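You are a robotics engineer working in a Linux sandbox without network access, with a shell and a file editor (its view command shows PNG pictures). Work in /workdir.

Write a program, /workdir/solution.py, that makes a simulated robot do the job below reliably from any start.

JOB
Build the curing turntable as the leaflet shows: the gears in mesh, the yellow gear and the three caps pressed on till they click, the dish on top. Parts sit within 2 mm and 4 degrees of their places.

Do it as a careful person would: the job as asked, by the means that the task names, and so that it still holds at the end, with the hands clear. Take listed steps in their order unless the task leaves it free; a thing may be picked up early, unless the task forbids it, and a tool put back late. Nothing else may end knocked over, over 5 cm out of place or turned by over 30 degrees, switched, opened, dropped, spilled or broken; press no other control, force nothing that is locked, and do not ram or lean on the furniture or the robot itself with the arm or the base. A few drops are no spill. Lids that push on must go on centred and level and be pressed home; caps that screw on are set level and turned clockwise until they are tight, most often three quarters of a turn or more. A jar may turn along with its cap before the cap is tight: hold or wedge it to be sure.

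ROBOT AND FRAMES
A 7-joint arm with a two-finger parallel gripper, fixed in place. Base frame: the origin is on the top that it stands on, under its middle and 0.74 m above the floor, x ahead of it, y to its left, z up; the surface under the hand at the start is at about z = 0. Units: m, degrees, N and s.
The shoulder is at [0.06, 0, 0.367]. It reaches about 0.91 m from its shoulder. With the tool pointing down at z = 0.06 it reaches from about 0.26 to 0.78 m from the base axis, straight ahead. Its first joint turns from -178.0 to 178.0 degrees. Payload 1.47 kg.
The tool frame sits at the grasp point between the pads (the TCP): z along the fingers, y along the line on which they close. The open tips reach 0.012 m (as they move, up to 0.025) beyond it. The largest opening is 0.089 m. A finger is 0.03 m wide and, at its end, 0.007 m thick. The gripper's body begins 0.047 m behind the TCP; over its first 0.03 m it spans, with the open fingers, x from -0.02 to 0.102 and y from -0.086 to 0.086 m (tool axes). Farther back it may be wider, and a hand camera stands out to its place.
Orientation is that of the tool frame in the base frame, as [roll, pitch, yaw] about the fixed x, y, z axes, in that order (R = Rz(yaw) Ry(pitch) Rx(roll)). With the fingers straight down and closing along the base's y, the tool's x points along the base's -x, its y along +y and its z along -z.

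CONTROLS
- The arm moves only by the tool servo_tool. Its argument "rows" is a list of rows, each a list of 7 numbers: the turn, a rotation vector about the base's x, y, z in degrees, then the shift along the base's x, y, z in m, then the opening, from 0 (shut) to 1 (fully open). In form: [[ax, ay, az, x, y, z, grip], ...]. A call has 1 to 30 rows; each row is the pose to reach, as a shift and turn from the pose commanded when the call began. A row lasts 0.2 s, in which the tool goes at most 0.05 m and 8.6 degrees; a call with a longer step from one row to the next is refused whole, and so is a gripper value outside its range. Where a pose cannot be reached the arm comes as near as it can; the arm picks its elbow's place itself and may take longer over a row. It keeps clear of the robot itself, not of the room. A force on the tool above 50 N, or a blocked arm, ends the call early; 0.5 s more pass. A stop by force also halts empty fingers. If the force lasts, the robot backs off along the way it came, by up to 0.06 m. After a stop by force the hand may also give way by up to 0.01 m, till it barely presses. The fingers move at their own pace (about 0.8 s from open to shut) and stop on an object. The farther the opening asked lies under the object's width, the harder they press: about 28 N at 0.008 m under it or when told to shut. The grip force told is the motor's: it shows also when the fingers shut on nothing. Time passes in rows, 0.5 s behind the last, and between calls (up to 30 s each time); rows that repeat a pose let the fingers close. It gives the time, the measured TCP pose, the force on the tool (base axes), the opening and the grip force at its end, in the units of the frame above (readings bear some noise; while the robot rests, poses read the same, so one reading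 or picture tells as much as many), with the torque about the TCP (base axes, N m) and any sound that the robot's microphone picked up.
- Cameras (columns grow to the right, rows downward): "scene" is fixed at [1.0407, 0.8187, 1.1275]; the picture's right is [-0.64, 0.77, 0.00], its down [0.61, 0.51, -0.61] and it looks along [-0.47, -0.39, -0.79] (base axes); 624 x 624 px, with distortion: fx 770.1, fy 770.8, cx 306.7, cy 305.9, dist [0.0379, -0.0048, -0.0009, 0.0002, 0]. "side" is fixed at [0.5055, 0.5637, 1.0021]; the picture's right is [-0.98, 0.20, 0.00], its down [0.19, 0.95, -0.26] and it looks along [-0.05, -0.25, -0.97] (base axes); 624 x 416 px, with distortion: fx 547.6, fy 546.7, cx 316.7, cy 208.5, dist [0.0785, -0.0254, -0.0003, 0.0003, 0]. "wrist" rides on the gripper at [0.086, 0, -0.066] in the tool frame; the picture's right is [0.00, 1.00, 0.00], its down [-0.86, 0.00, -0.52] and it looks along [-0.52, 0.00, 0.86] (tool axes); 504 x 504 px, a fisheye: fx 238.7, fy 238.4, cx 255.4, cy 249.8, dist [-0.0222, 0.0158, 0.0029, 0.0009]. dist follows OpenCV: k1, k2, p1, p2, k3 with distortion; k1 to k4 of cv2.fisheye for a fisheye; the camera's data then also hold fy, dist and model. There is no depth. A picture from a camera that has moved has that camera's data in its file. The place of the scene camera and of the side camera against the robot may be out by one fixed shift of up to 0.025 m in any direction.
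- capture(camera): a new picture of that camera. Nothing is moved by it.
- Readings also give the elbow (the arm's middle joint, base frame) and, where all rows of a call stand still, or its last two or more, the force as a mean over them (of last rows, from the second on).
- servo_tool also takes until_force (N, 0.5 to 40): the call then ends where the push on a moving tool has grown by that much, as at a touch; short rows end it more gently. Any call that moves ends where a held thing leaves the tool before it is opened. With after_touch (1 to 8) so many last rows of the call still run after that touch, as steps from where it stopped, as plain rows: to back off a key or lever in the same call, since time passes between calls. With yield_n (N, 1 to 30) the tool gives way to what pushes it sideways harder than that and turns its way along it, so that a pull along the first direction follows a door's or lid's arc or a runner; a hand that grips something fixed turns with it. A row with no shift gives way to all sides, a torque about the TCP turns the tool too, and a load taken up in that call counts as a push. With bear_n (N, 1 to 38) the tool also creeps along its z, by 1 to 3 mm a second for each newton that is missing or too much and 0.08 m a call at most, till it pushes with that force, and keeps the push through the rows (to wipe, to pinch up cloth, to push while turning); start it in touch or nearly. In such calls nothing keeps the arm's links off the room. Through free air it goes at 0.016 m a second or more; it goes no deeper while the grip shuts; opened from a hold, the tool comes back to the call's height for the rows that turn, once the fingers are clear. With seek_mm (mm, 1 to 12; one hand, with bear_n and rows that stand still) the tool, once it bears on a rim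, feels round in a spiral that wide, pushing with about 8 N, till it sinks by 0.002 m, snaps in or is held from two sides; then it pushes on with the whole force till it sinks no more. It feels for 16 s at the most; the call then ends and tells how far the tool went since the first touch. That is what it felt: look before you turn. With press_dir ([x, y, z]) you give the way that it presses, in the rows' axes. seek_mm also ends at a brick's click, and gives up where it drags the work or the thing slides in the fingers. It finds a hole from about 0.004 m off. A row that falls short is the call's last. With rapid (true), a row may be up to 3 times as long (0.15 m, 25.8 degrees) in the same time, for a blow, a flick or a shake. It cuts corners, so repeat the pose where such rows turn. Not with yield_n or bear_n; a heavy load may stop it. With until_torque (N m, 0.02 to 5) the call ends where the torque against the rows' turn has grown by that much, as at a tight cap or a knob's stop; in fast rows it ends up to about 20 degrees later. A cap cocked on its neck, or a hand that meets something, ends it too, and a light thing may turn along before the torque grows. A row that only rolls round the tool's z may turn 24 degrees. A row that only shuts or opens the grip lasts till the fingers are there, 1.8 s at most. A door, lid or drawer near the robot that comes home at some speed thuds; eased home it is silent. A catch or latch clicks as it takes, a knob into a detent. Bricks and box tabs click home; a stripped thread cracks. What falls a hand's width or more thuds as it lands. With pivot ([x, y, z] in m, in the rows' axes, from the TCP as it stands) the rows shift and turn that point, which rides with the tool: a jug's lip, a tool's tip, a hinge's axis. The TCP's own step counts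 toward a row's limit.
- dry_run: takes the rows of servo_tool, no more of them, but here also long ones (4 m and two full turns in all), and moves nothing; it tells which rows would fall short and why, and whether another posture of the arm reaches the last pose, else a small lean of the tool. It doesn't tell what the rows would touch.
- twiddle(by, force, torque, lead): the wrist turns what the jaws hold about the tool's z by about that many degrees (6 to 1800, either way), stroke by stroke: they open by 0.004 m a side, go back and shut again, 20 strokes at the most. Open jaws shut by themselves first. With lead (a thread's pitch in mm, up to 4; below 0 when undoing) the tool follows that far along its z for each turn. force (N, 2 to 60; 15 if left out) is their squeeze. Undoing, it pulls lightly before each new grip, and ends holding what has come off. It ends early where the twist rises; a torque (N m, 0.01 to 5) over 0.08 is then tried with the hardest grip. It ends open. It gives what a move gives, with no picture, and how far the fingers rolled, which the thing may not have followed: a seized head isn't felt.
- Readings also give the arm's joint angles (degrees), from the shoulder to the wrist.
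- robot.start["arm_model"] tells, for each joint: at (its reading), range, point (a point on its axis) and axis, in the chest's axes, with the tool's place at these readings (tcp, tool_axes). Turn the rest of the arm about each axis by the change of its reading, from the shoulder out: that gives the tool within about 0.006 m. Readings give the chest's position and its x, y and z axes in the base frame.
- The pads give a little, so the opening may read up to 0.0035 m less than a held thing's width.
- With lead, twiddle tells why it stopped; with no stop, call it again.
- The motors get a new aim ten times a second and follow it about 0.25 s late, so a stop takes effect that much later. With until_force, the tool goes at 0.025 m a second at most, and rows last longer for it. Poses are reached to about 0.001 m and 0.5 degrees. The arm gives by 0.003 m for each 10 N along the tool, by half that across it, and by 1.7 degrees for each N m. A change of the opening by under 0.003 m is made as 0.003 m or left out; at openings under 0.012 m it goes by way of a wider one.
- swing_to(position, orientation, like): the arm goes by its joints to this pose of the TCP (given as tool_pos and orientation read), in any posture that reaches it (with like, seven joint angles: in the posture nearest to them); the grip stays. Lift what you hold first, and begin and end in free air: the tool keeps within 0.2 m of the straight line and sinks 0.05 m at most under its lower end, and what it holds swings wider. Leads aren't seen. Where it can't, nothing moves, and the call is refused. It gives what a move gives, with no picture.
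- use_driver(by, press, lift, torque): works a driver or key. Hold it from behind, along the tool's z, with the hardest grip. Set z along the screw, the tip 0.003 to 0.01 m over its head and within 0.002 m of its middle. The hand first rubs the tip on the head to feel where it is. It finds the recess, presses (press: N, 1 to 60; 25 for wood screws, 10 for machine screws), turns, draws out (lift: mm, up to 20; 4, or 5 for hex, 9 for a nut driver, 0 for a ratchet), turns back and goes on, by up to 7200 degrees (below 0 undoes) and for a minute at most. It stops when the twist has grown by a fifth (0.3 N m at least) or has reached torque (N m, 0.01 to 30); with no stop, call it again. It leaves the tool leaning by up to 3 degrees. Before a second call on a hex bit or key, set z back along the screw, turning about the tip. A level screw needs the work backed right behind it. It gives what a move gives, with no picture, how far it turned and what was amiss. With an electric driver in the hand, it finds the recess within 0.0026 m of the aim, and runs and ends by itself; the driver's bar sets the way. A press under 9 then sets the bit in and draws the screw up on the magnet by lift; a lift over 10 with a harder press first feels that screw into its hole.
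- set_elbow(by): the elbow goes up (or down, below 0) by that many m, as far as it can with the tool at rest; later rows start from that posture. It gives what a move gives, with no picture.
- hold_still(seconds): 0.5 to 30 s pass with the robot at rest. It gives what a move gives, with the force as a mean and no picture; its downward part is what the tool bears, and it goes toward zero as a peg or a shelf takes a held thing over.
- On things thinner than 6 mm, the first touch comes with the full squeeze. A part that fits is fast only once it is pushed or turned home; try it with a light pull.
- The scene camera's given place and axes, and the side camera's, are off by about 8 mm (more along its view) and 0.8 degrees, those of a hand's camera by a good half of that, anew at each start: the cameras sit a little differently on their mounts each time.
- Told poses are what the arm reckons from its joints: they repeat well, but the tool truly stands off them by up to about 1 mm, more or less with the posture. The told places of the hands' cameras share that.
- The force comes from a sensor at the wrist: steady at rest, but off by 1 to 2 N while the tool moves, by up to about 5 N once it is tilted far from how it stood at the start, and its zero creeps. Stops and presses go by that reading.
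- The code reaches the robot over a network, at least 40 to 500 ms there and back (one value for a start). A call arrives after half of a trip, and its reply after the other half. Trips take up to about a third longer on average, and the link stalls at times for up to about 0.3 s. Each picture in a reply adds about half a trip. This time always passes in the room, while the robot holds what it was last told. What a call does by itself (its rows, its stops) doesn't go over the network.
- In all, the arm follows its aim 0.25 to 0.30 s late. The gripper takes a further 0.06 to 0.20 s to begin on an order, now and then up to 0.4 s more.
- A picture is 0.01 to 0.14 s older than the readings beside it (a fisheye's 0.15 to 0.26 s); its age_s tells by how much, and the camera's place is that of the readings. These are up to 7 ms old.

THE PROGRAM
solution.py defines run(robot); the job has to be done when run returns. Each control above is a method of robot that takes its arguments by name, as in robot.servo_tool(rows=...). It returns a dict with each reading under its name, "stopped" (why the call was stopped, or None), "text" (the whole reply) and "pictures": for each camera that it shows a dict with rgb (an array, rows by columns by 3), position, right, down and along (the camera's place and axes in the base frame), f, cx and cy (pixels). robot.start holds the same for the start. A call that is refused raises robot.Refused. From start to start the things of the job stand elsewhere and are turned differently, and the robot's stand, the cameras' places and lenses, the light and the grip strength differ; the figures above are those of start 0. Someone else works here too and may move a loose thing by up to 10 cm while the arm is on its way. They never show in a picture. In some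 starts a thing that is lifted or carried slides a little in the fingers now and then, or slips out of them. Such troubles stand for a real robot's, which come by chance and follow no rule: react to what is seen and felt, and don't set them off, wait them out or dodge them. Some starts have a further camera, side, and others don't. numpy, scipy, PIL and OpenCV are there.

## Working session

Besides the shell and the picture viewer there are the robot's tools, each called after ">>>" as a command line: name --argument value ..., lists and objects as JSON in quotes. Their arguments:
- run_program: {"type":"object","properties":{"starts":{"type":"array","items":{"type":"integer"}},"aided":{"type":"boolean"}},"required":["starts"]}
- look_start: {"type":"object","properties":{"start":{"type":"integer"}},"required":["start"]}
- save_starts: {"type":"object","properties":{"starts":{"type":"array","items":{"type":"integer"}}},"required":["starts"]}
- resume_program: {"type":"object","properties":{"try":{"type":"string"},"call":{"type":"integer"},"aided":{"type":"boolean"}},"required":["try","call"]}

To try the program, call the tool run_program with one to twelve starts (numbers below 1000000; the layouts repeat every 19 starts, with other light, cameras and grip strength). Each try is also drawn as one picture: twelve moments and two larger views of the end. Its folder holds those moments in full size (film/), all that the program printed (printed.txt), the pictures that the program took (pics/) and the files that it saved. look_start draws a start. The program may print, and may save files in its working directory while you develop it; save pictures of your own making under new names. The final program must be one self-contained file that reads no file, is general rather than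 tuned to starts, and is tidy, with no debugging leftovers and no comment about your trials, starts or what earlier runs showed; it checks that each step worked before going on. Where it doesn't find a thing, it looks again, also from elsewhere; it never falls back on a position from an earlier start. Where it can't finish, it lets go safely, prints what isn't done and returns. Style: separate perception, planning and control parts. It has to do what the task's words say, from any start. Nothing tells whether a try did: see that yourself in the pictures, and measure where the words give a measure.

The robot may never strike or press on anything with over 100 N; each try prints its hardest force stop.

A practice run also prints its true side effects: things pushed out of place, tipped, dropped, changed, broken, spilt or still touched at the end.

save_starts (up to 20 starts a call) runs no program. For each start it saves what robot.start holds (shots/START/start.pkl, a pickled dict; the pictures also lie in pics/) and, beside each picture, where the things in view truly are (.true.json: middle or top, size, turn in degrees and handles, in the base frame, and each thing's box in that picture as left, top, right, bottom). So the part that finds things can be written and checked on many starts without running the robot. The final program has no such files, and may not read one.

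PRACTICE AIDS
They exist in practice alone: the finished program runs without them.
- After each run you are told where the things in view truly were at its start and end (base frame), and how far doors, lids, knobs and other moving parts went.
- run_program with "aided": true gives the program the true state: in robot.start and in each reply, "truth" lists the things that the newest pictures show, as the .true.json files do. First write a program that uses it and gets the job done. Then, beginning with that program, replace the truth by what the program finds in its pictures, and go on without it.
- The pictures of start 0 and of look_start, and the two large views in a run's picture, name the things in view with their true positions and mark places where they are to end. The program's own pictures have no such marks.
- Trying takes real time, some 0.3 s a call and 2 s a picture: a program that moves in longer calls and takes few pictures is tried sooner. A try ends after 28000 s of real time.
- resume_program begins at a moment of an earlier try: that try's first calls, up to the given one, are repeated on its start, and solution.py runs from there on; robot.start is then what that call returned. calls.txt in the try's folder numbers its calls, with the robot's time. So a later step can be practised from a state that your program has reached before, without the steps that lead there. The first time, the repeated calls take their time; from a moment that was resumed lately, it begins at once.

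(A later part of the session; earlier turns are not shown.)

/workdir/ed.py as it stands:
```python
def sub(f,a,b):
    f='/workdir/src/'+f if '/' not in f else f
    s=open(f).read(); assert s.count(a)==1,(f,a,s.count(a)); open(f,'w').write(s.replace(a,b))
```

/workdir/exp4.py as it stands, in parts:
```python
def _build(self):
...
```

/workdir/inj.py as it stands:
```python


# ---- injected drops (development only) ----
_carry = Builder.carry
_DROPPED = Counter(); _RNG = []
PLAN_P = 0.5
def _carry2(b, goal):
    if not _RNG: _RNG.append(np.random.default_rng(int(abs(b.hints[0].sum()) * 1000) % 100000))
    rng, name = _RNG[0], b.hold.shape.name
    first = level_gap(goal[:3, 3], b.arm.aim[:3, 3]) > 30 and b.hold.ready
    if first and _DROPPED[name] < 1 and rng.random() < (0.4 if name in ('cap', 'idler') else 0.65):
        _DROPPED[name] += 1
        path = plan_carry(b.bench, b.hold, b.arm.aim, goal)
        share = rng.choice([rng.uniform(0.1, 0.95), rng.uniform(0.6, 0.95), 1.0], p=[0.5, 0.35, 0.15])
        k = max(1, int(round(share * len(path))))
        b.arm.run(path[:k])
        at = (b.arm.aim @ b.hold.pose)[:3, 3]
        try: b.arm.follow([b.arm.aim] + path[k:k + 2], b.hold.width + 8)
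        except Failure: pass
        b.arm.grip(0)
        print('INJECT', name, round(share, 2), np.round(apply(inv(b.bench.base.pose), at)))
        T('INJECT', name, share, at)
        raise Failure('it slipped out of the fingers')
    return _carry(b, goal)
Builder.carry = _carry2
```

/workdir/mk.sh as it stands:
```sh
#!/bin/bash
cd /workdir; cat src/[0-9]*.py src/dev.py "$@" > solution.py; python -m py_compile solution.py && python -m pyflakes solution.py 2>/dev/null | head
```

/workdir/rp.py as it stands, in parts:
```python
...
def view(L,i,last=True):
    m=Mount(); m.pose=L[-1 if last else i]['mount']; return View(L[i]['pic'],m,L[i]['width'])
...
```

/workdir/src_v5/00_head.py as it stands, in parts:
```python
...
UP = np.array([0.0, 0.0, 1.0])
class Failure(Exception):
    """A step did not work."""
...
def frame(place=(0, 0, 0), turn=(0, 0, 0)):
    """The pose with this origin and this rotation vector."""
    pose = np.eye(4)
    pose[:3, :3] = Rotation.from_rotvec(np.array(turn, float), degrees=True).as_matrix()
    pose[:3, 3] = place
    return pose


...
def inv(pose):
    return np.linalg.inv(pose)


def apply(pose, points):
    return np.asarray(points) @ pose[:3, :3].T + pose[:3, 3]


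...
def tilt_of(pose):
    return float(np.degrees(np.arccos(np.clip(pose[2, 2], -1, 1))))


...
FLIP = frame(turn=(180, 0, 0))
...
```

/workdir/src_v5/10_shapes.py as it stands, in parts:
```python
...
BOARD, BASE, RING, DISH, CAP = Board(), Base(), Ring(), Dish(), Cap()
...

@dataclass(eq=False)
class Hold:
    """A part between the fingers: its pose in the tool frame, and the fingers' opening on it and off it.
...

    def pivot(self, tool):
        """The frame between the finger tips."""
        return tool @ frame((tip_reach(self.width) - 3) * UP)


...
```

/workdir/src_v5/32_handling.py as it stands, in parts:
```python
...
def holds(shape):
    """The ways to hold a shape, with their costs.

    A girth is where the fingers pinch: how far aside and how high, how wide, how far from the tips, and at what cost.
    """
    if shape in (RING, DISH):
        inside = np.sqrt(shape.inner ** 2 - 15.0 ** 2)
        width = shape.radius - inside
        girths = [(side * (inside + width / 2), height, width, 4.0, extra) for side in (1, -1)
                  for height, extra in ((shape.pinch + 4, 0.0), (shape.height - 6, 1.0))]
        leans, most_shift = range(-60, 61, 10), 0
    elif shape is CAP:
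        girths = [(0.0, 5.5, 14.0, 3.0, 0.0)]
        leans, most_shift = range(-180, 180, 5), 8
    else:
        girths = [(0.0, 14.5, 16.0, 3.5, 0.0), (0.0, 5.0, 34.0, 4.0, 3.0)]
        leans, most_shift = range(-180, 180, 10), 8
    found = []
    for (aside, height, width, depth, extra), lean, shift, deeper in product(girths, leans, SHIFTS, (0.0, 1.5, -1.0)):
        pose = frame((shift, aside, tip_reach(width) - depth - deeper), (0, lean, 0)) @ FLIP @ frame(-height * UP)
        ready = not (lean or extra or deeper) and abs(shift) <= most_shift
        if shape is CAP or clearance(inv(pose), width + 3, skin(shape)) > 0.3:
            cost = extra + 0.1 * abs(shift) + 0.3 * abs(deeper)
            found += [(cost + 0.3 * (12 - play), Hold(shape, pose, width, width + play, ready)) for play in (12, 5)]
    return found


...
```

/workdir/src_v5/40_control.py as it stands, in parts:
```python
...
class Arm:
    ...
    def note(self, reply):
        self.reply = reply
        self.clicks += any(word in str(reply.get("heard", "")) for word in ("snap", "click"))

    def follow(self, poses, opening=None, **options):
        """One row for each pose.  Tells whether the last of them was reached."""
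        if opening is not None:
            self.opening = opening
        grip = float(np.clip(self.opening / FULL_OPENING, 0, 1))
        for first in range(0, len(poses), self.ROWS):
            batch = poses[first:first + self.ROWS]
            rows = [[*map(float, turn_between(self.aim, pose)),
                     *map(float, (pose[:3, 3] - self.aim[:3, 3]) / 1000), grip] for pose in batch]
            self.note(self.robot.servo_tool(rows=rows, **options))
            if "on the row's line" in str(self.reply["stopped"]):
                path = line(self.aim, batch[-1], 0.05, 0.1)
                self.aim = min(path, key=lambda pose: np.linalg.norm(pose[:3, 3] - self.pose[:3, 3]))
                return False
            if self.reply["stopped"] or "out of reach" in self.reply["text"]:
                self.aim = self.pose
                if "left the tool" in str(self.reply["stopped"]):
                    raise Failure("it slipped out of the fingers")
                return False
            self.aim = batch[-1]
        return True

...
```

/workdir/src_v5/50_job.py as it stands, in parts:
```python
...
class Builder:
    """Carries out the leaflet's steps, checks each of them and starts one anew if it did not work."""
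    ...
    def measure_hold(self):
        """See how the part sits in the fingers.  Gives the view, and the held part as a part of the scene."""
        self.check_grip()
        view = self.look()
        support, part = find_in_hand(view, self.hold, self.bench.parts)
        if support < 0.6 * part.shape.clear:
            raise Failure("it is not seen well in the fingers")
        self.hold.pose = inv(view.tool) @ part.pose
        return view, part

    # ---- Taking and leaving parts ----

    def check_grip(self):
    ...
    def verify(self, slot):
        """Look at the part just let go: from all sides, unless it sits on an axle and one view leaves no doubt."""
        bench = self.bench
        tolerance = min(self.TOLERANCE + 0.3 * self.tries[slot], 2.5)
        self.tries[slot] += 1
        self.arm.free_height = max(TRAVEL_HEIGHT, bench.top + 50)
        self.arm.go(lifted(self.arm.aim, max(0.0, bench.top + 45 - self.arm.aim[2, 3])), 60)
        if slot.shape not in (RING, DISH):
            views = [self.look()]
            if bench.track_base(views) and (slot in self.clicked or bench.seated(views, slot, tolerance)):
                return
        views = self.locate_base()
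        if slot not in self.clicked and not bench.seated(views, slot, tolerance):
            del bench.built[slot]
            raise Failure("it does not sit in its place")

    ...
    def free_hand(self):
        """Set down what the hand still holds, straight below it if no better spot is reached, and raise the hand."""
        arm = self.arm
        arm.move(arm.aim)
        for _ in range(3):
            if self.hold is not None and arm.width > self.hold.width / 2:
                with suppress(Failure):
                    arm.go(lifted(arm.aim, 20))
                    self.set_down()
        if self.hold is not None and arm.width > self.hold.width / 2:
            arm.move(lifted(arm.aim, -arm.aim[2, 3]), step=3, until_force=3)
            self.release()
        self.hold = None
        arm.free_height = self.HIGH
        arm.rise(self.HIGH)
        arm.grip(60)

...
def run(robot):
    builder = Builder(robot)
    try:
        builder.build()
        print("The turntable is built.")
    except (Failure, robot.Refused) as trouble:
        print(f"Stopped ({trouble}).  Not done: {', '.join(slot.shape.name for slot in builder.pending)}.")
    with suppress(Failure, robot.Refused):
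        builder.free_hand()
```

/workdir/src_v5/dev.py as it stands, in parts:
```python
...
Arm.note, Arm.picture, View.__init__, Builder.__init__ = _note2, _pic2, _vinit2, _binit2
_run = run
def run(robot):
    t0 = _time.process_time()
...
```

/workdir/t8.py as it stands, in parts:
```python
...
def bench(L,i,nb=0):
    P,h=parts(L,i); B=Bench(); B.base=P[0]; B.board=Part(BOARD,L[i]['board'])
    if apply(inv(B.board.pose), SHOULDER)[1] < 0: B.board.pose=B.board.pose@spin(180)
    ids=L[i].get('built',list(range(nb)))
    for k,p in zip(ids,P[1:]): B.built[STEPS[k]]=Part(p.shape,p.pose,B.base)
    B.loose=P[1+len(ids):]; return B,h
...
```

```bash
cd /workdir && python - <<'E'
from ed import sub
sub('32_handling.py','''        inside = np.sqrt(shape.inner ** 2 - 15.0 ** 2)
        width = shape.radius - inside
        girths = [(side * (inside + width / 2), height, width, 4.0, extra) for side in (1, -1)
''','''        aside, width = wall_grip(shape)
        girths = [(side * aside, height, width, 4.0, extra) for side in (1, -1)
''')
sub('10_shapes.py','''@dataclass(eq=False)
class Hold:''','''def wall_grip(shape):
    """Where the flat pads meet a round wall: how far their middle is from its axis, and their opening."""
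    inside = np.sqrt(shape.inner ** 2 - 15.0 ** 2)
    return (shape.radius + inside) / 2, shape.radius - inside


@dataclass(eq=False)
class Hold:''')
sub('10_shapes.py','''    def pivot(self, tool):''','''    def centre_on_wall(self):
        """Pads that pinch a round wall fix its axis better than one view does."""
        x, y, _ = apply(self.pose, (self.shape.pinch + 4) * UP)
        self.pose = frame((-x, np.sign(y) * wall_grip(self.shape)[0] - y, 0)) @ self.pose

    def pivot(self, tool):''')
sub('50_job.py','''        self.hold.pose = inv(view.tool) @ part.pose
        return view, part
''','''        self.hold.pose = inv(view.tool) @ part.pose
        if part.shape is DISH:
            self.hold.centre_on_wall()
        return view, part
''')
E
sed -n '/> insert  dish/,$p' runs/028_start99/trace.txt | cut -c1-150 | tr -s ' ' | head -40; echo; sed -n '/> insert  dish/,$p' runs/028_start307/trace.txt | cut -c1-150 | tr -s ' ' | sed -n 5,60p
```

```text
 > insert dish@0
 > hover dish@0
 < plan_fitting [369.1 256.4 122.9] h112 l0
 > carry [369.1 256.4 122.9] h112 l0
 > measure_hold 
 < best_fit (0.60, dish[319.8 234. 128.8] y-52.1 t10.7)
 < best_fit (0.90, dish[319.2 234. 125.6] y-52.2 t12.4)
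 < best_fit (0.83, dish[319.1 233.9 125.5] y-52.1 t12.4)
 < find_in_hand (0.83, dish[319.1 233.9 125.5] y-52.1 t12.4)
 < measure_hold (v68, dish[319.1 233.9 125.5] y-52.1 t12.4)
 < best_fit (0.73, ring[317.9 235.6 76.5] y-37.4 t0.0)
 < ring_unmoved (v68) base[318.4 235.6 46.5] y98.9 t0.0 True
 < plan_fitting [371.5 223.9 126.9] h82 l13
 ! hover Failure("it can't be fitted as it is held")
 ! insert Failure("it can't be fitted as it is held")
 ! install Failure("it can't be fitted as it is held")
> recover 
 > free_hand 
 > set_down 
 < plan_set_down [557.6 189.1 57. ] h84 l0
 > carry [557.6 189.1 57. ] h84 l0
 #361 596.6 [557.6 189.8 81.5] F [ 0.1 -0.1 -0.7] T [0.0, -0.02, -0.01] w4.9
 #362 597.8 [557.4 189.7 81.4] F [ 0.1 -0. -0.7] T [-0.01, -0.02, 0.0] w4.9
 #363 603.0 [558. 189.1 56.4] F [0. 0.1 0.5] T [0.04, 0.01, 0.0] w4.9 stopped in row 22: the force on the tool changed by as much as was ask
 #364 604.1 [558.1 189. 56.5] F [0. 0. 0.3] T [0.02, 0.0, 0.0] w4.9
 #365 605.4 [558.1 189. 56.5] F [ 0.2 -0.2 0.5] T [0.04, 0.01, 0.01] w4.9
 #366 606.7 [558.2 189. 56.3] F [-0.1 -0.6 2.1] T [0.09, 0.05, 0.02] w4.9
 #367 608.0 [557.5 189.5 56.5] F [ 0.6 -0.6 1.1] T [0.04, -0.02, -0.01] w4.9
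 < lower -0.68
 > release 
 #368 609.7 [557.5 189.6 56.4] F [ 0.1 -0. 0. ] T [0.0, -0.03, 0.0] w16.7
 #369 611.2 [557.4 189.1 80.9] F [0.3 0. 0. ] T [0.0, 0.04, -0.01] w16.7
 < set_down dish[502.9 194. 19.5] y0.0 t0.0
 > locate_base 
 < fit (v69, v70, v71) base[318.4 235.6 46.5] y98.9 t0.0 0.77
 < track_base (v69, v70, v71) base[318.4 235.6 46.5] y98.9 t0.0 True
 < locate_base (v69, v70, v71)
 > survey (v69, v70, v71)
 < fit (v69, v70, v71, v72, v73, v74, v75) board[349.9 262.8 4. ] y-179.8 t0.0 0.86
 < candidates (dish[501.9 190.8 19.5] y0.0 t0.0)

 > measure_hold 
 < best_fit (0.38, dish[ 252.9 -411. 128.2] y-4.8 t1.7)
 < best_fit (0.90, dish[ 253.8 -410.1 120.8] y-5.3 t1.4)
 < best_fit (0.82, dish[ 253.9 -410. 120.8] y-5.3 t1.4)
 < find_in_hand (0.82, dish[ 253.9 -410. 120.8] y-5.3 t1.4)
 < measure_hold (v92, dish[ 253.9 -410. 120.8] y-5.3 t1.4)
 < best_fit (0.68, ring[ 253.8 -410.4 76.5] y28.7 t0.0)
 < ring_unmoved (v92) base[ 254. -410.6 46.5] y13.8 t0.0 True
 < plan_fitting [ 272.9 -358.7 129.8] h-19 l1
 < hover [ 272.9 -358.7 129.8] h-19 l1
 #458 836.7 [ 273.2 -359.1 129.7] F [0.3 0. 0.5] T [-0.01, 0.04, -0.01] w4.4 stopped in row 21: the force on the tool changed by as much as was
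 #459 837.9 [ 273.3 -359.2 129.7] F [ 0.4 -0.2 0.4] T [0.0, 0.05, -0.01] w4.4
 #460 839.3 [ 273.2 -358.7 129.6] F [ 0.6 -1. 2. ] T [0.01, 0.04, -0.01] w4.4
 #461 840.6 [ 273.2 -358.6 129.6] F [-0.2 0.4 5.6] T [0.04, 0.04, 0.0] w4.4
 #462 842.0 [ 273.2 -358.3 129.7] F [ 0.5 -0.6 1. ] T [0.02, 0.03, 0.0] w4.4
 < lower -0.19
 > release 
 #463 843.6 [ 273.2 -358.4 129.7] F [ 0.5 -0.4 0.1] T [0.04, 0.07, 0.0] w16.9
 > verify dish@0
 > locate_base 
 < fit (v93, v94, v95) base[ 254. -410.5 46.5] y13.7 t0.0 0.81
 < track_base (v93, v94, v95) base[ 254. -410.5 46.5] y13.7 t0.0 True
 < locate_base (v93, v94, v95)
 < best_fit (0.94, dish[ 255.2 -409.8 99.1] y-6.1 t0.1)
 < seated False
 ! verify Failure('it does not sit in its place')
 ! install Failure('it does not sit in its place')
> recover 
 > free_hand 
 > locate_base 
 < fit (v96, v97, v98) base[ 253.9 -410.9 46.5] y13.6 t0.0 0.09
 < track_base (v96, v97, v98) base[ 254. -410.5 46.5] y13.7 t0.0 False
 < refind_base False
 < locate_base (v96, v97, v98)
 > survey (v96, v97, v98)
 < fit (v96, v97, v98, v103, v104, v105, v106) board[ 250.1 -413.6 4. ] y90.6 t0.0 0.91
 < candidates (dish[ 255.2 -410. 98.7] y53.1 t0.1)
 < fit (v96, v97, v98, v103, v104, v105, v106) dish[ 255.2 -409.9 98.7] y53.1 t0.1 0.94
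 < best_fit (0.95, dish[ 255.1 -409.9 98.8] y11.5 t0.1)
 < seated True
> free_hand 
```

```bash
cd /workdir && python - <<'E'
from ed import sub
sub('50_job.py','''        if part.shape is DISH:
            self.hold.centre_on_wall()
''','''        if part.shape is DISH and tilt_of(FLIP @ self.hold.pose) < 3:
            self.hold.centre_on_wall()
''')
sub('50_job.py','''            del bench.built[slot]
            raise Failure("it does not sit in its place")''','''            bench.loose.append(bench.built.pop(slot))
            raise Failure("it does not sit in its place")''')
E
cat src/[0-9]*.py > final.py; python -m pyflakes final.py; awk 'length>130{print FILENAME": "FNR": "length}' final.py; python - <<'E'
import ast,re,collections
s=open('/workdir/final.py').read(); t=ast.parse(s)
names=collections.Counter(re.findall(r'[A-Za-z_]\w*',s))
defs=set()
for n in ast.walk(t):
    if isinstance(n,(ast.FunctionDef,ast.ClassDef)): defs.add(n.name)
    if isinstance(n,ast.Name) and isinstance(n.ctx,ast.Store): defs.add(n.id)
    if isinstance(n,ast.Attribute) and isinstance(n.ctx,ast.Store): defs.add(n.attr)
    if isinstance(n,ast.arg): defs.add(n.arg)
print([d for d in defs if names[d]<2], len(s.splitlines()))
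E
grep -n -i "start [0-9]\|trial\|debug\|truth\|earlier\|open(" final.py
```

```text
[] 1993
804:def best_fit(views, shape, trials, others=(), pivot=None, windows=MEDIUM):
807:    for pose, slack, handicap in trials:
820:    trials = [(pose, LOOSE, 0.0) for pose in search_space(views, shape, centre, reach, others)]
821:    part = best_fit(views, shape, trials, others, windows=WIDE)[1]
1042:            trials = [trial for turn, slack, handicap in turns
1043:                      for trial in phased(shape, self.rested(shape, rough.middle, turn), slack, handicap)]
1045:            best = max(best, best_fit(views, shape, trials, others, windows=windows), key=lambda result: result[0])
python3.13: No module named pyflakes
```

```bash
cd /workdir && sed -i 's/\btrials\b/guesses/g; s/\btrial\b/guess/g' src/24_bench.py && sed -i 's/\bSHIFTS\b/PAD_SHIFTS/g' src/32_handling.py && cat src/[0-9]*.py > final.py && python - <<'E'
import ast,builtins,symtable
s=open('/workdir/final.py').read()
top=symtable.symtable(s,'f','exec'); G={x.get_name() for x in top.get_symbols() if x.is_assigned() or x.is_imported() or x.is_namespace()}
def walk(t):
    for x in t.get_symbols():
        if x.is_global() and x.is_referenced() and x.get_name() not in G and not hasattr(builtins,x.get_name()): print('undefined',x.get_name(),t.get_name())
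    for c in t.get_children(): walk(c)
walk(top); print('max line',max(map(len,s.splitlines())))
E
for r in runs/028_*; do echo $r $(grep -o "heard: [a-z ]*" $r/trace.txt | sort | uniq -c | tr -s ' ' | tr '\n' ';') maxF $(grep -o "F \[[^]]*\]" $r/trace.txt | tr -d 'F[]' | awk '{f=sqrt($1*$1+$2*$2+$3*$3); if(f>m)m=f}END{print int(m)}'); done
```

```text
undefined self top
max line 129
runs/028_start300 4 heard: snap; maxF 32
runs/028_start301 4 heard: snap; maxF 26
runs/028_start302 4 heard: snap; maxF 26
runs/028_start303 4 heard: snap; maxF 28
runs/028_start304 4 heard: snap; maxF 21
runs/028_start305 4 heard: snap; maxF 32
runs/028_start306 4 heard: snap; maxF 32
runs/028_start307 4 heard: snap; maxF 30
runs/028_start309 4 heard: snap; maxF 27
runs/028_start99 4 heard: snap; maxF 35
```

```bash
cd /workdir && python - <<'E'
from ed import sub
sub('40_control.py','''            self.note(self.robot.servo_tool(rows=rows, **options))
''','''            try:
                self.note(self.robot.servo_tool(rows=rows, **options))
            except self.robot.Refused as refusal:
                raise Failure("a move was refused") from refusal
''')
sub('50_job.py','''    except (Failure, robot.Refused) as trouble:
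''','''    except Exception as trouble:
''')
sub('50_job.py','''    with suppress(Failure, robot.Refused):
''','''    with suppress(Failure):
''')
s=open('src/dev.py').read()
if '_build2' not in s:
    s=s.replace("_run = run\n","_build = Builder.build\ndef _build2(b):\n    try: _build(b)\n    except Failure: raise\n    except Exception: _tb.print_exc(limit=-3); raise\nBuilder.build = _build2\n_run = run\n")
    open('src/dev.py','w').write(s)
E
rm -rf src_v6; cp -r src src_v6; ./mk.sh inj.py
```

```text
(no output)
```

>>> run_program --starts '[405,407,409,411,413,417]' --aided true

```text
start 405: the program ran to its end; ended at 978 s after 522 calls; force stops 0; side effects: none; picture: runs/029_start405/film.png
truly, at the start (base frame, m): turntable base middle [0.413, 0.304, 0.047], turned 6.0 degrees; orange idler gear middle [0.31, 0.363, 0.017], turned 178.0 degrees; orange idler gear middle [0.214, 0.404, 0.017], turned 42.0 degrees; orange idler gear middle [0.147, 0.404, 0.017], turned 176.0 degrees; blue ring gear middle [0.59, 0.223, 0.025], turned 178.0 degrees; white drip dish middle [0.24, 0.235, 0.02], turned 178.0 degrees; yellow drive gear middle [0.488, 0.408, 0.015], turned 25.0 degrees; white axle cap middle [0.579, 0.348, 0.014], turned 178.0 degrees; white axle cap middle [0.625, 0.347, 0.014], turned 178.0 degrees; white axle cap middle [0.748, 0.399, 0.006], turned -46.0 degrees; turntable kit board middle [0.417, 0.269, 0.004], turned 178.0 degrees
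truly, at the end (base frame, m): turntable base middle [0.413, 0.305, 0.047], turned 6.0 degrees; orange idler gear middle [0.41, 0.334, 0.07], turned 101.0 degrees; orange idler gear middle [0.389, 0.287, 0.07], turned 68.0 degrees; orange idler gear middle [0.441, 0.293, 0.07], turned 161.0 degrees; blue ring gear middle [0.412, 0.305, 0.077], turned 113.0 degrees; white drip dish middle [0.413, 0.305, 0.099], turned 160.0 degrees; yellow drive gear middle [0.413, 0.305, 0.07], turned 107.0 degrees; white axle cap middle [0.41, 0.334, 0.084], turned -172.0 degrees; white axle cap middle [0.389, 0.287, 0.084], turned -172.0 degrees; white axle cap middle [0.441, 0.292, 0.084], turned -29.0 degrees; turntable kit board middle [0.417, 0.269, 0.004], turned 178.0 degrees
INJECT idler 0.75 [-54.   4.  91.]
idler: it slipped out of the fingers
INJECT ring 0.51 [120. -29.  73.]
ring: it slipped out of the fingers
INJECT dish 1.0 [ -0.   0. 109.]
dish: it slipped out of the fingers
The turntable is built.
pictures 110 calls 522 cpu 167 elbow 41

start 407: the program ran to its end; ended at 991 s after 551 calls; force stops 0; side effects: none; picture: runs/029_start407/film.png
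truly, at the start (base frame, m): turntable base middle [0.367, 0.24, 0.047], turned 179.0 degrees; orange idler gear middle [0.291, 0.361, 0.017], turned 101.0 degrees; orange idler gear middle [0.036, 0.389, 0.009], turned 98.0 degrees; orange idler gear middle [0.129, 0.407, 0.015], turned -23.0 degrees; blue ring gear middle [0.541, 0.217, 0.025], turned 179.0 degrees; white drip dish middle [0.191, 0.223, 0.02], turned 179.0 degrees; yellow drive gear middle [0.382, 0.4, 0.016], turned 85.0 degrees; white axle cap middle [0.355, 0.341, 0.014], turned -161.0 degrees; white axle cap middle [0.458, 0.373, 0.014], turned -33.0 degrees; white axle cap middle [0.69, 0.302, 0.006], turned -12.0 degrees; turntable kit board middle [0.367, 0.26, 0.004], turned 179.0 degrees
truly, at the end (base frame, m): turntable base middle [0.367, 0.241, 0.047], turned 179.0 degrees; orange idler gear middle [0.367, 0.211, 0.07], turned -83.0 degrees; orange idler gear middle [0.342, 0.256, 0.07], turned 66.0 degrees; orange idler gear middle [0.393, 0.255, 0.07], turned 7.0 degrees; blue ring gear middle [0.367, 0.241, 0.077], turned -94.0 degrees; white drip dish middle [0.367, 0.241, 0.099], turned 168.0 degrees; yellow drive gear middle [0.367, 0.241, 0.07], turned 127.0 degrees; white axle cap middle [0.367, 0.211, 0.084], turned 179.0 degrees; white axle cap middle [0.393, 0.255, 0.084], turned -9.0 degrees; white axle cap middle [0.341, 0.256, 0.084], turned -6.0 degrees; turntable kit board middle [0.367, 0.261, 0.004], turned 179.0 degrees; turntable leaflet middle [0.516, -0.004, 0.133], turned 178.0 degrees; cell kit board middle [0.485, 0.223, -0.244], turned -180.0 degrees
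drive gear: it slipped out of the fingers
INJECT drive gear 1.0 [-0.  0. 90.]
drive gear: it slipped out of the fingers
INJECT idler 0.76 [ 78. -23.  64.]
idler: it slipped out of the fingers
INJECT cap 1.0 [-26. -15.  89.]
cap: it slipped out of the fingers
INJECT ring 0.81 [-38.   3. 105.]
ring: it slipped out of the fingers
The turntable is built.
pictures 120 calls 551 cpu 213 elbow 30

start 409: the program ran to its end; ended at 1136 s after 565 calls; force stops 0; side effects: none; picture: runs/029_start409/film.png
truly, at the start (base frame, m): turntable base middle [0.374, -0.028, 0.047], turned 148.0 degrees; orange idler gear middle [0.405, 0.178, 0.015], turned -72.0 degrees; orange idler gear middle [0.215, 0.289, 0.009], turned -90.0 degrees; orange idler gear middle [0.254, 0.34, 0.009], turned -116.0 degrees; blue ring gear middle [0.47, -0.145, 0.025], turned 135.0 degrees; white drip dish middle [0.223, 0.102, 0.02], turned 135.0 degrees; yellow drive gear middle [0.485, 0.095, 0.016], turned 90.0 degrees; white axle cap middle [0.416, 0.064, 0.014], turned 109.0 degrees; white axle cap middle [0.581, -0.079, 0.014], turned 135.0 degrees; white axle cap middle [0.692, -0.206, 0.006], turned 44.0 degrees
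truly, at the end (base frame, m): turntable base middle [0.375, -0.028, 0.047], turned 148.0 degrees; orange idler gear middle [0.359, -0.053, 0.07], turned 33.0 degrees; orange idler gear middle [0.405, -0.029, 0.07], turned -149.0 degrees; orange idler gear middle [0.361, -0.001, 0.07], turned -153.0 degrees; blue ring gear middle [0.376, -0.028, 0.077], turned -137.0 degrees; white drip dish middle [0.376, -0.027, 0.099], turned 144.0 degrees; yellow drive gear middle [0.375, -0.028, 0.07], turned -170.0 degrees; white axle cap middle [0.358, -0.053, 0.084], turned 89.0 degrees; white axle cap middle [0.405, -0.029, 0.084], turned -155.0 degrees; white axle cap middle [0.361, -0.001, 0.084], turned -97.0 degrees; turntable kit board middle [0.375, 0.007, 0.004], turned 135.0 degrees; turntable leaflet middle [0.298, -0.282, 0.133], turned 133.0 degrees
truly, parts that move: heat gun switch turns from -7 (shut) to 7 (open) degrees: -7 at the start, -7 to -7 on the way, -7 at the end
cap: it slipped out of the fingers
INJECT ring 0.48 [-101.   34.   85.]
ring: it slipped out of the fingers
INJECT dish 0.83 [ 40. -14. 109.]
dish: it slipped out of the fingers
The turntable is built.
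pictures 119 calls 565 cpu 177 elbow 72

start 411: the program ran to its end; ended at 1225 s after 666 calls; force stops 0; side effects: none; picture: runs/029_start411/film.png
truly, at the start (base frame, m): turntable base middle [0.25, -0.31, 0.047], turned 90.0 degrees; orange idler gear middle [0.393, -0.225, 0.017], turned -41.0 degrees; orange idler gear middle [0.319, 0.002, 0.009], turned -50.0 degrees; orange idler gear middle [0.355, -0.134, 0.017], turned 151.0 degrees; blue ring gear middle [0.23, -0.485, 0.025], turned 90.0 degrees; white drip dish middle [0.23, -0.135, 0.02], turned 90.0 degrees; yellow drive gear middle [0.345, -0.371, 0.017], turned -98.0 degrees; white axle cap middle [0.381, -0.282, 0.014], turned -78.0 degrees; white axle cap middle [0.355, -0.516, 0.014], turned 90.0 degrees; white axle cap middle [0.355, -0.562, 0.014], turned 90.0 degrees; turntable kit board middle [0.27, -0.31, 0.004], turned 90.0 degrees
truly, at the end (base frame, m): turntable base middle [0.25, -0.311, 0.047], turned 90.0 degrees; orange idler gear middle [0.22, -0.311, 0.07], turned -97.0 degrees; orange idler gear middle [0.265, -0.285, 0.07], turned -130.0 degrees; orange idler gear middle [0.265, -0.336, 0.07], turned -158.0 degrees; blue ring gear middle [0.25, -0.311, 0.077], turned 132.0 degrees; white drip dish middle [0.25, -0.311, 0.099], turned 61.0 degrees; yellow drive gear middle [0.25, -0.311, 0.07], turned 173.0 degrees; white axle cap middle [0.22, -0.311, 0.084], turned -97.0 degrees; white axle cap middle [0.265, -0.337, 0.084], turned 91.0 degrees; white axle cap middle [0.265, -0.285, 0.084], turned 162.0 degrees; turntable kit board middle [0.27, -0.31, 0.004], turned 90.0 degrees; turntable leaflet middle [0.011, -0.427, 0.133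], turned 90.0 degrees
INJECT drive gear 1.0 [-0.  0. 91.]
drive gear: it slipped out of the fingers
drive gear: the fingers met something beside it
INJECT idler 0.65 [ 25. -30.  91.]
idler: it slipped out of the fingers
INJECT cap 0.23 [-167. -104.   12.]
cap: it slipped out of the fingers
INJECT ring 1.0 [ -0.  -0. 106.]
ring: it slipped out of the fingers
INJECT dish 0.3 [140.   8.  39.]
dish: it slipped out of the fingers
The turntable is built.
pictures 152 calls 666 cpu 237 elbow 182

start 413: the program ran to its end; ended at 893 s after 550 calls; force stops 0; side effects: none; picture: runs/029_start413/film.png
truly, at the start (base frame, m): turntable base middle [0.228, -0.425, 0.047], turned 16.0 degrees; orange idler gear middle [0.385, -0.294, 0.017], turned 66.0 degrees; orange idler gear middle [0.374, -0.132, 0.017], turned -18.0 degrees; orange idler gear middle [0.314, -0.139, 0.017], turned -21.0 degrees; blue ring gear middle [0.23, -0.585, 0.025], turned 90.0 degrees; white drip dish middle [0.23, -0.235, 0.02], turned 90.0 degrees; yellow drive gear middle [0.375, -0.421, 0.017], turned 138.0 degrees; white axle cap middle [0.355, -0.57, 0.014], turned 90.0 degrees; white axle cap middle [0.392, -0.362, 0.014], turned 105.0 degrees; white axle cap middle [0.424, -0.654, 0.006], turned 2.0 degrees; turntable leaflet middle [0.022, -0.522, 0.133], turned 90.0 degrees
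truly, at the end (base frame, m): turntable base middle [0.228, -0.426, 0.047], turned 16.0 degrees; orange idler gear middle [0.22, -0.397, 0.07], turned 77.0 degrees; orange idler gear middle [0.257, -0.433, 0.07], turned 47.0 degrees; orange idler gear middle [0.207, -0.447, 0.07], turned -43.0 degrees; blue ring gear middle [0.229, -0.426, 0.077], turned 61.0 degrees; white drip dish middle [0.228, -0.426, 0.099], turned 72.0 degrees; yellow drive gear middle [0.228, -0.426, 0.07], turned 90.0 degrees; white axle cap middle [0.207, -0.447, 0.084], turned 100.0 degrees; white axle cap middle [0.22, -0.397, 0.084], turned 78.0 degrees; white axle cap middle [0.257, -0.433, 0.084], turned -42.0 degrees; turntable kit board middle [0.27, -0.41, 0.004], turned 90.0 degrees; turntable leaflet middle [0.022, -0.522, 0.133], turned 90.0 degrees; cell kit board middle [0.223, -0.535, -0.244], turned 90.0 degrees
drive gear: it has been moved
INJECT drive gear 0.69 [40. 23. 80.]
drive gear: it slipped out of the fingers
INJECT cap 0.6 [79. 33. 61.]
cap: it slipped out of the fingers
INJECT dish 0.94 [  3.  10. 109.]
dish: it slipped out of the fingers
The turntable is built.
pictures 120 calls 550 cpu 151 elbow 25

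start 417: the program ran to its end; ended at 1021 s after 590 calls; force stops 0; side effects: none; picture: runs/029_start417/film.png
truly, at the start (base frame, m): turntable base middle [0.352, -0.018, 0.047], turned 135.0 degrees; orange idler gear middle [0.405, 0.123, 0.017], turned -68.0 degrees; orange idler gear middle [0.252, 0.337, 0.009], turned -60.0 degrees; orange idler gear middle [0.307, 0.148, 0.017], turned -118.0 degrees; blue ring gear middle [0.46, -0.157, 0.025], turned 135.0 degrees; white drip dish middle [0.214, 0.092, 0.02], turned 135.0 degrees; yellow drive gear middle [0.464, 0.05, 0.017], turned 24.0 degrees; white axle cap middle [0.539, -0.059, 0.014], turned 135.0 degrees; white axle cap middle [0.571, -0.092, 0.014], turned 135.0 degrees; white axle cap middle [0.603, -0.124, 0.014], turned 135.0 degrees; turntable leaflet middle [0.302, -0.311, 0.133], turned 134.0 degrees; wax tin middle [0.594, -0.523, 0.122], turned 135.0 degrees; felt pad middle [0.509, -0.608, 0.128], turned 135.0 degrees; sanding block middle [0.7, -0.431, 0.125], turned 135.0 degrees; turntable kit board middle [0.366, -0.004, 0.004], turned 135.0 degrees
truly, at the end (base frame, m): turntable base middle [0.352, -0.019, 0.047], turned 135.0 degrees; orange idler gear middle [0.331, -0.04, 0.07], turned 111.0 degrees; orange idler gear middle [0.344, 0.01, 0.07], turned -95.0 degrees; orange idler gear middle [0.381, -0.026, 0.07], turned 175.0 degrees; blue ring gear middle [0.351, -0.018, 0.077], turned -167.0 degrees; white drip dish middle [0.351, -0.019, 0.099], turned 158.0 degrees; yellow drive gear middle [0.352, -0.019, 0.07], turned 22.0 degrees; white axle cap middle [0.33, -0.04, 0.084], turned 134.0 degrees; white axle cap middle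 [0.381, -0.027, 0.084], turned 144.0 degrees; white axle cap middle [0.344, 0.01, 0.084], turned -137.0 degrees; turntable kit board middle [0.366, -0.004, 0.004], turned 135.0 degrees; turntable leaflet middle [0.302, -0.311, 0.133], turned 134.0 degrees
INJECT drive gear 0.95 [-0.  0. 90.]
drive gear: it slipped out of the fingers
idler: it slipped out of the fingers
INJECT idler 0.76 [ 17. -10.  91.]
idler: it slipped out of the fingers
INJECT cap 0.77 [  9. -78.  61.]
cap: it slipped out of the fingers
INJECT ring 1.0 [ -0.   0. 105.]
ring: it slipped out of the fingers
INJECT dish 0.89 [ 30.  -0. 109.]
dish: it slipped out of the fingers
The turntable is built.
pictures 138 calls 590 cpu 158 elbow 32
```

```bash
cd /workdir && cat src/[0-9]*.py > solution.py && python -m py_compile solution.py && cp solution.py final.py && md5sum solution.py && grep -c "" solution.py && grep -n "print(\|^import\|^from\|pickle\|INJECT" solution.py; tail -14 solution.py
```

```text
5393d7f5ec7afb7cb4adbcc151ae893f  solution.py
1996
6:from collections import Counter
7:from contextlib import suppress
8:from dataclasses import dataclass, replace
9:from functools import cache
10:from itertools import product
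12:import cv2
13:import numpy as np
14:from scipy import ndimage
15:from scipy.spatial.transform import Rotation
1719:                print(troubles[-1])
1992:        print("The turntable is built.")
1994:        print(f"Stopped ({trouble}).  Not done: {', '.join(slot.shape.name for slot in builder.pending)}.")
            self.survey(views)
        for slot in self.pending[:1]:
            bench.adopt(views, slot.shape, self.TOLERANCE)


def run(robot):
    builder = Builder(robot)
    try:
        builder.build()
        print("The turntable is built.")
    except Exception as trouble:
        print(f"Stopped ({trouble}).  Not done: {', '.join(slot.shape.name for slot in builder.pending)}.")
    with suppress(Failure):
        builder.free_hand()
```

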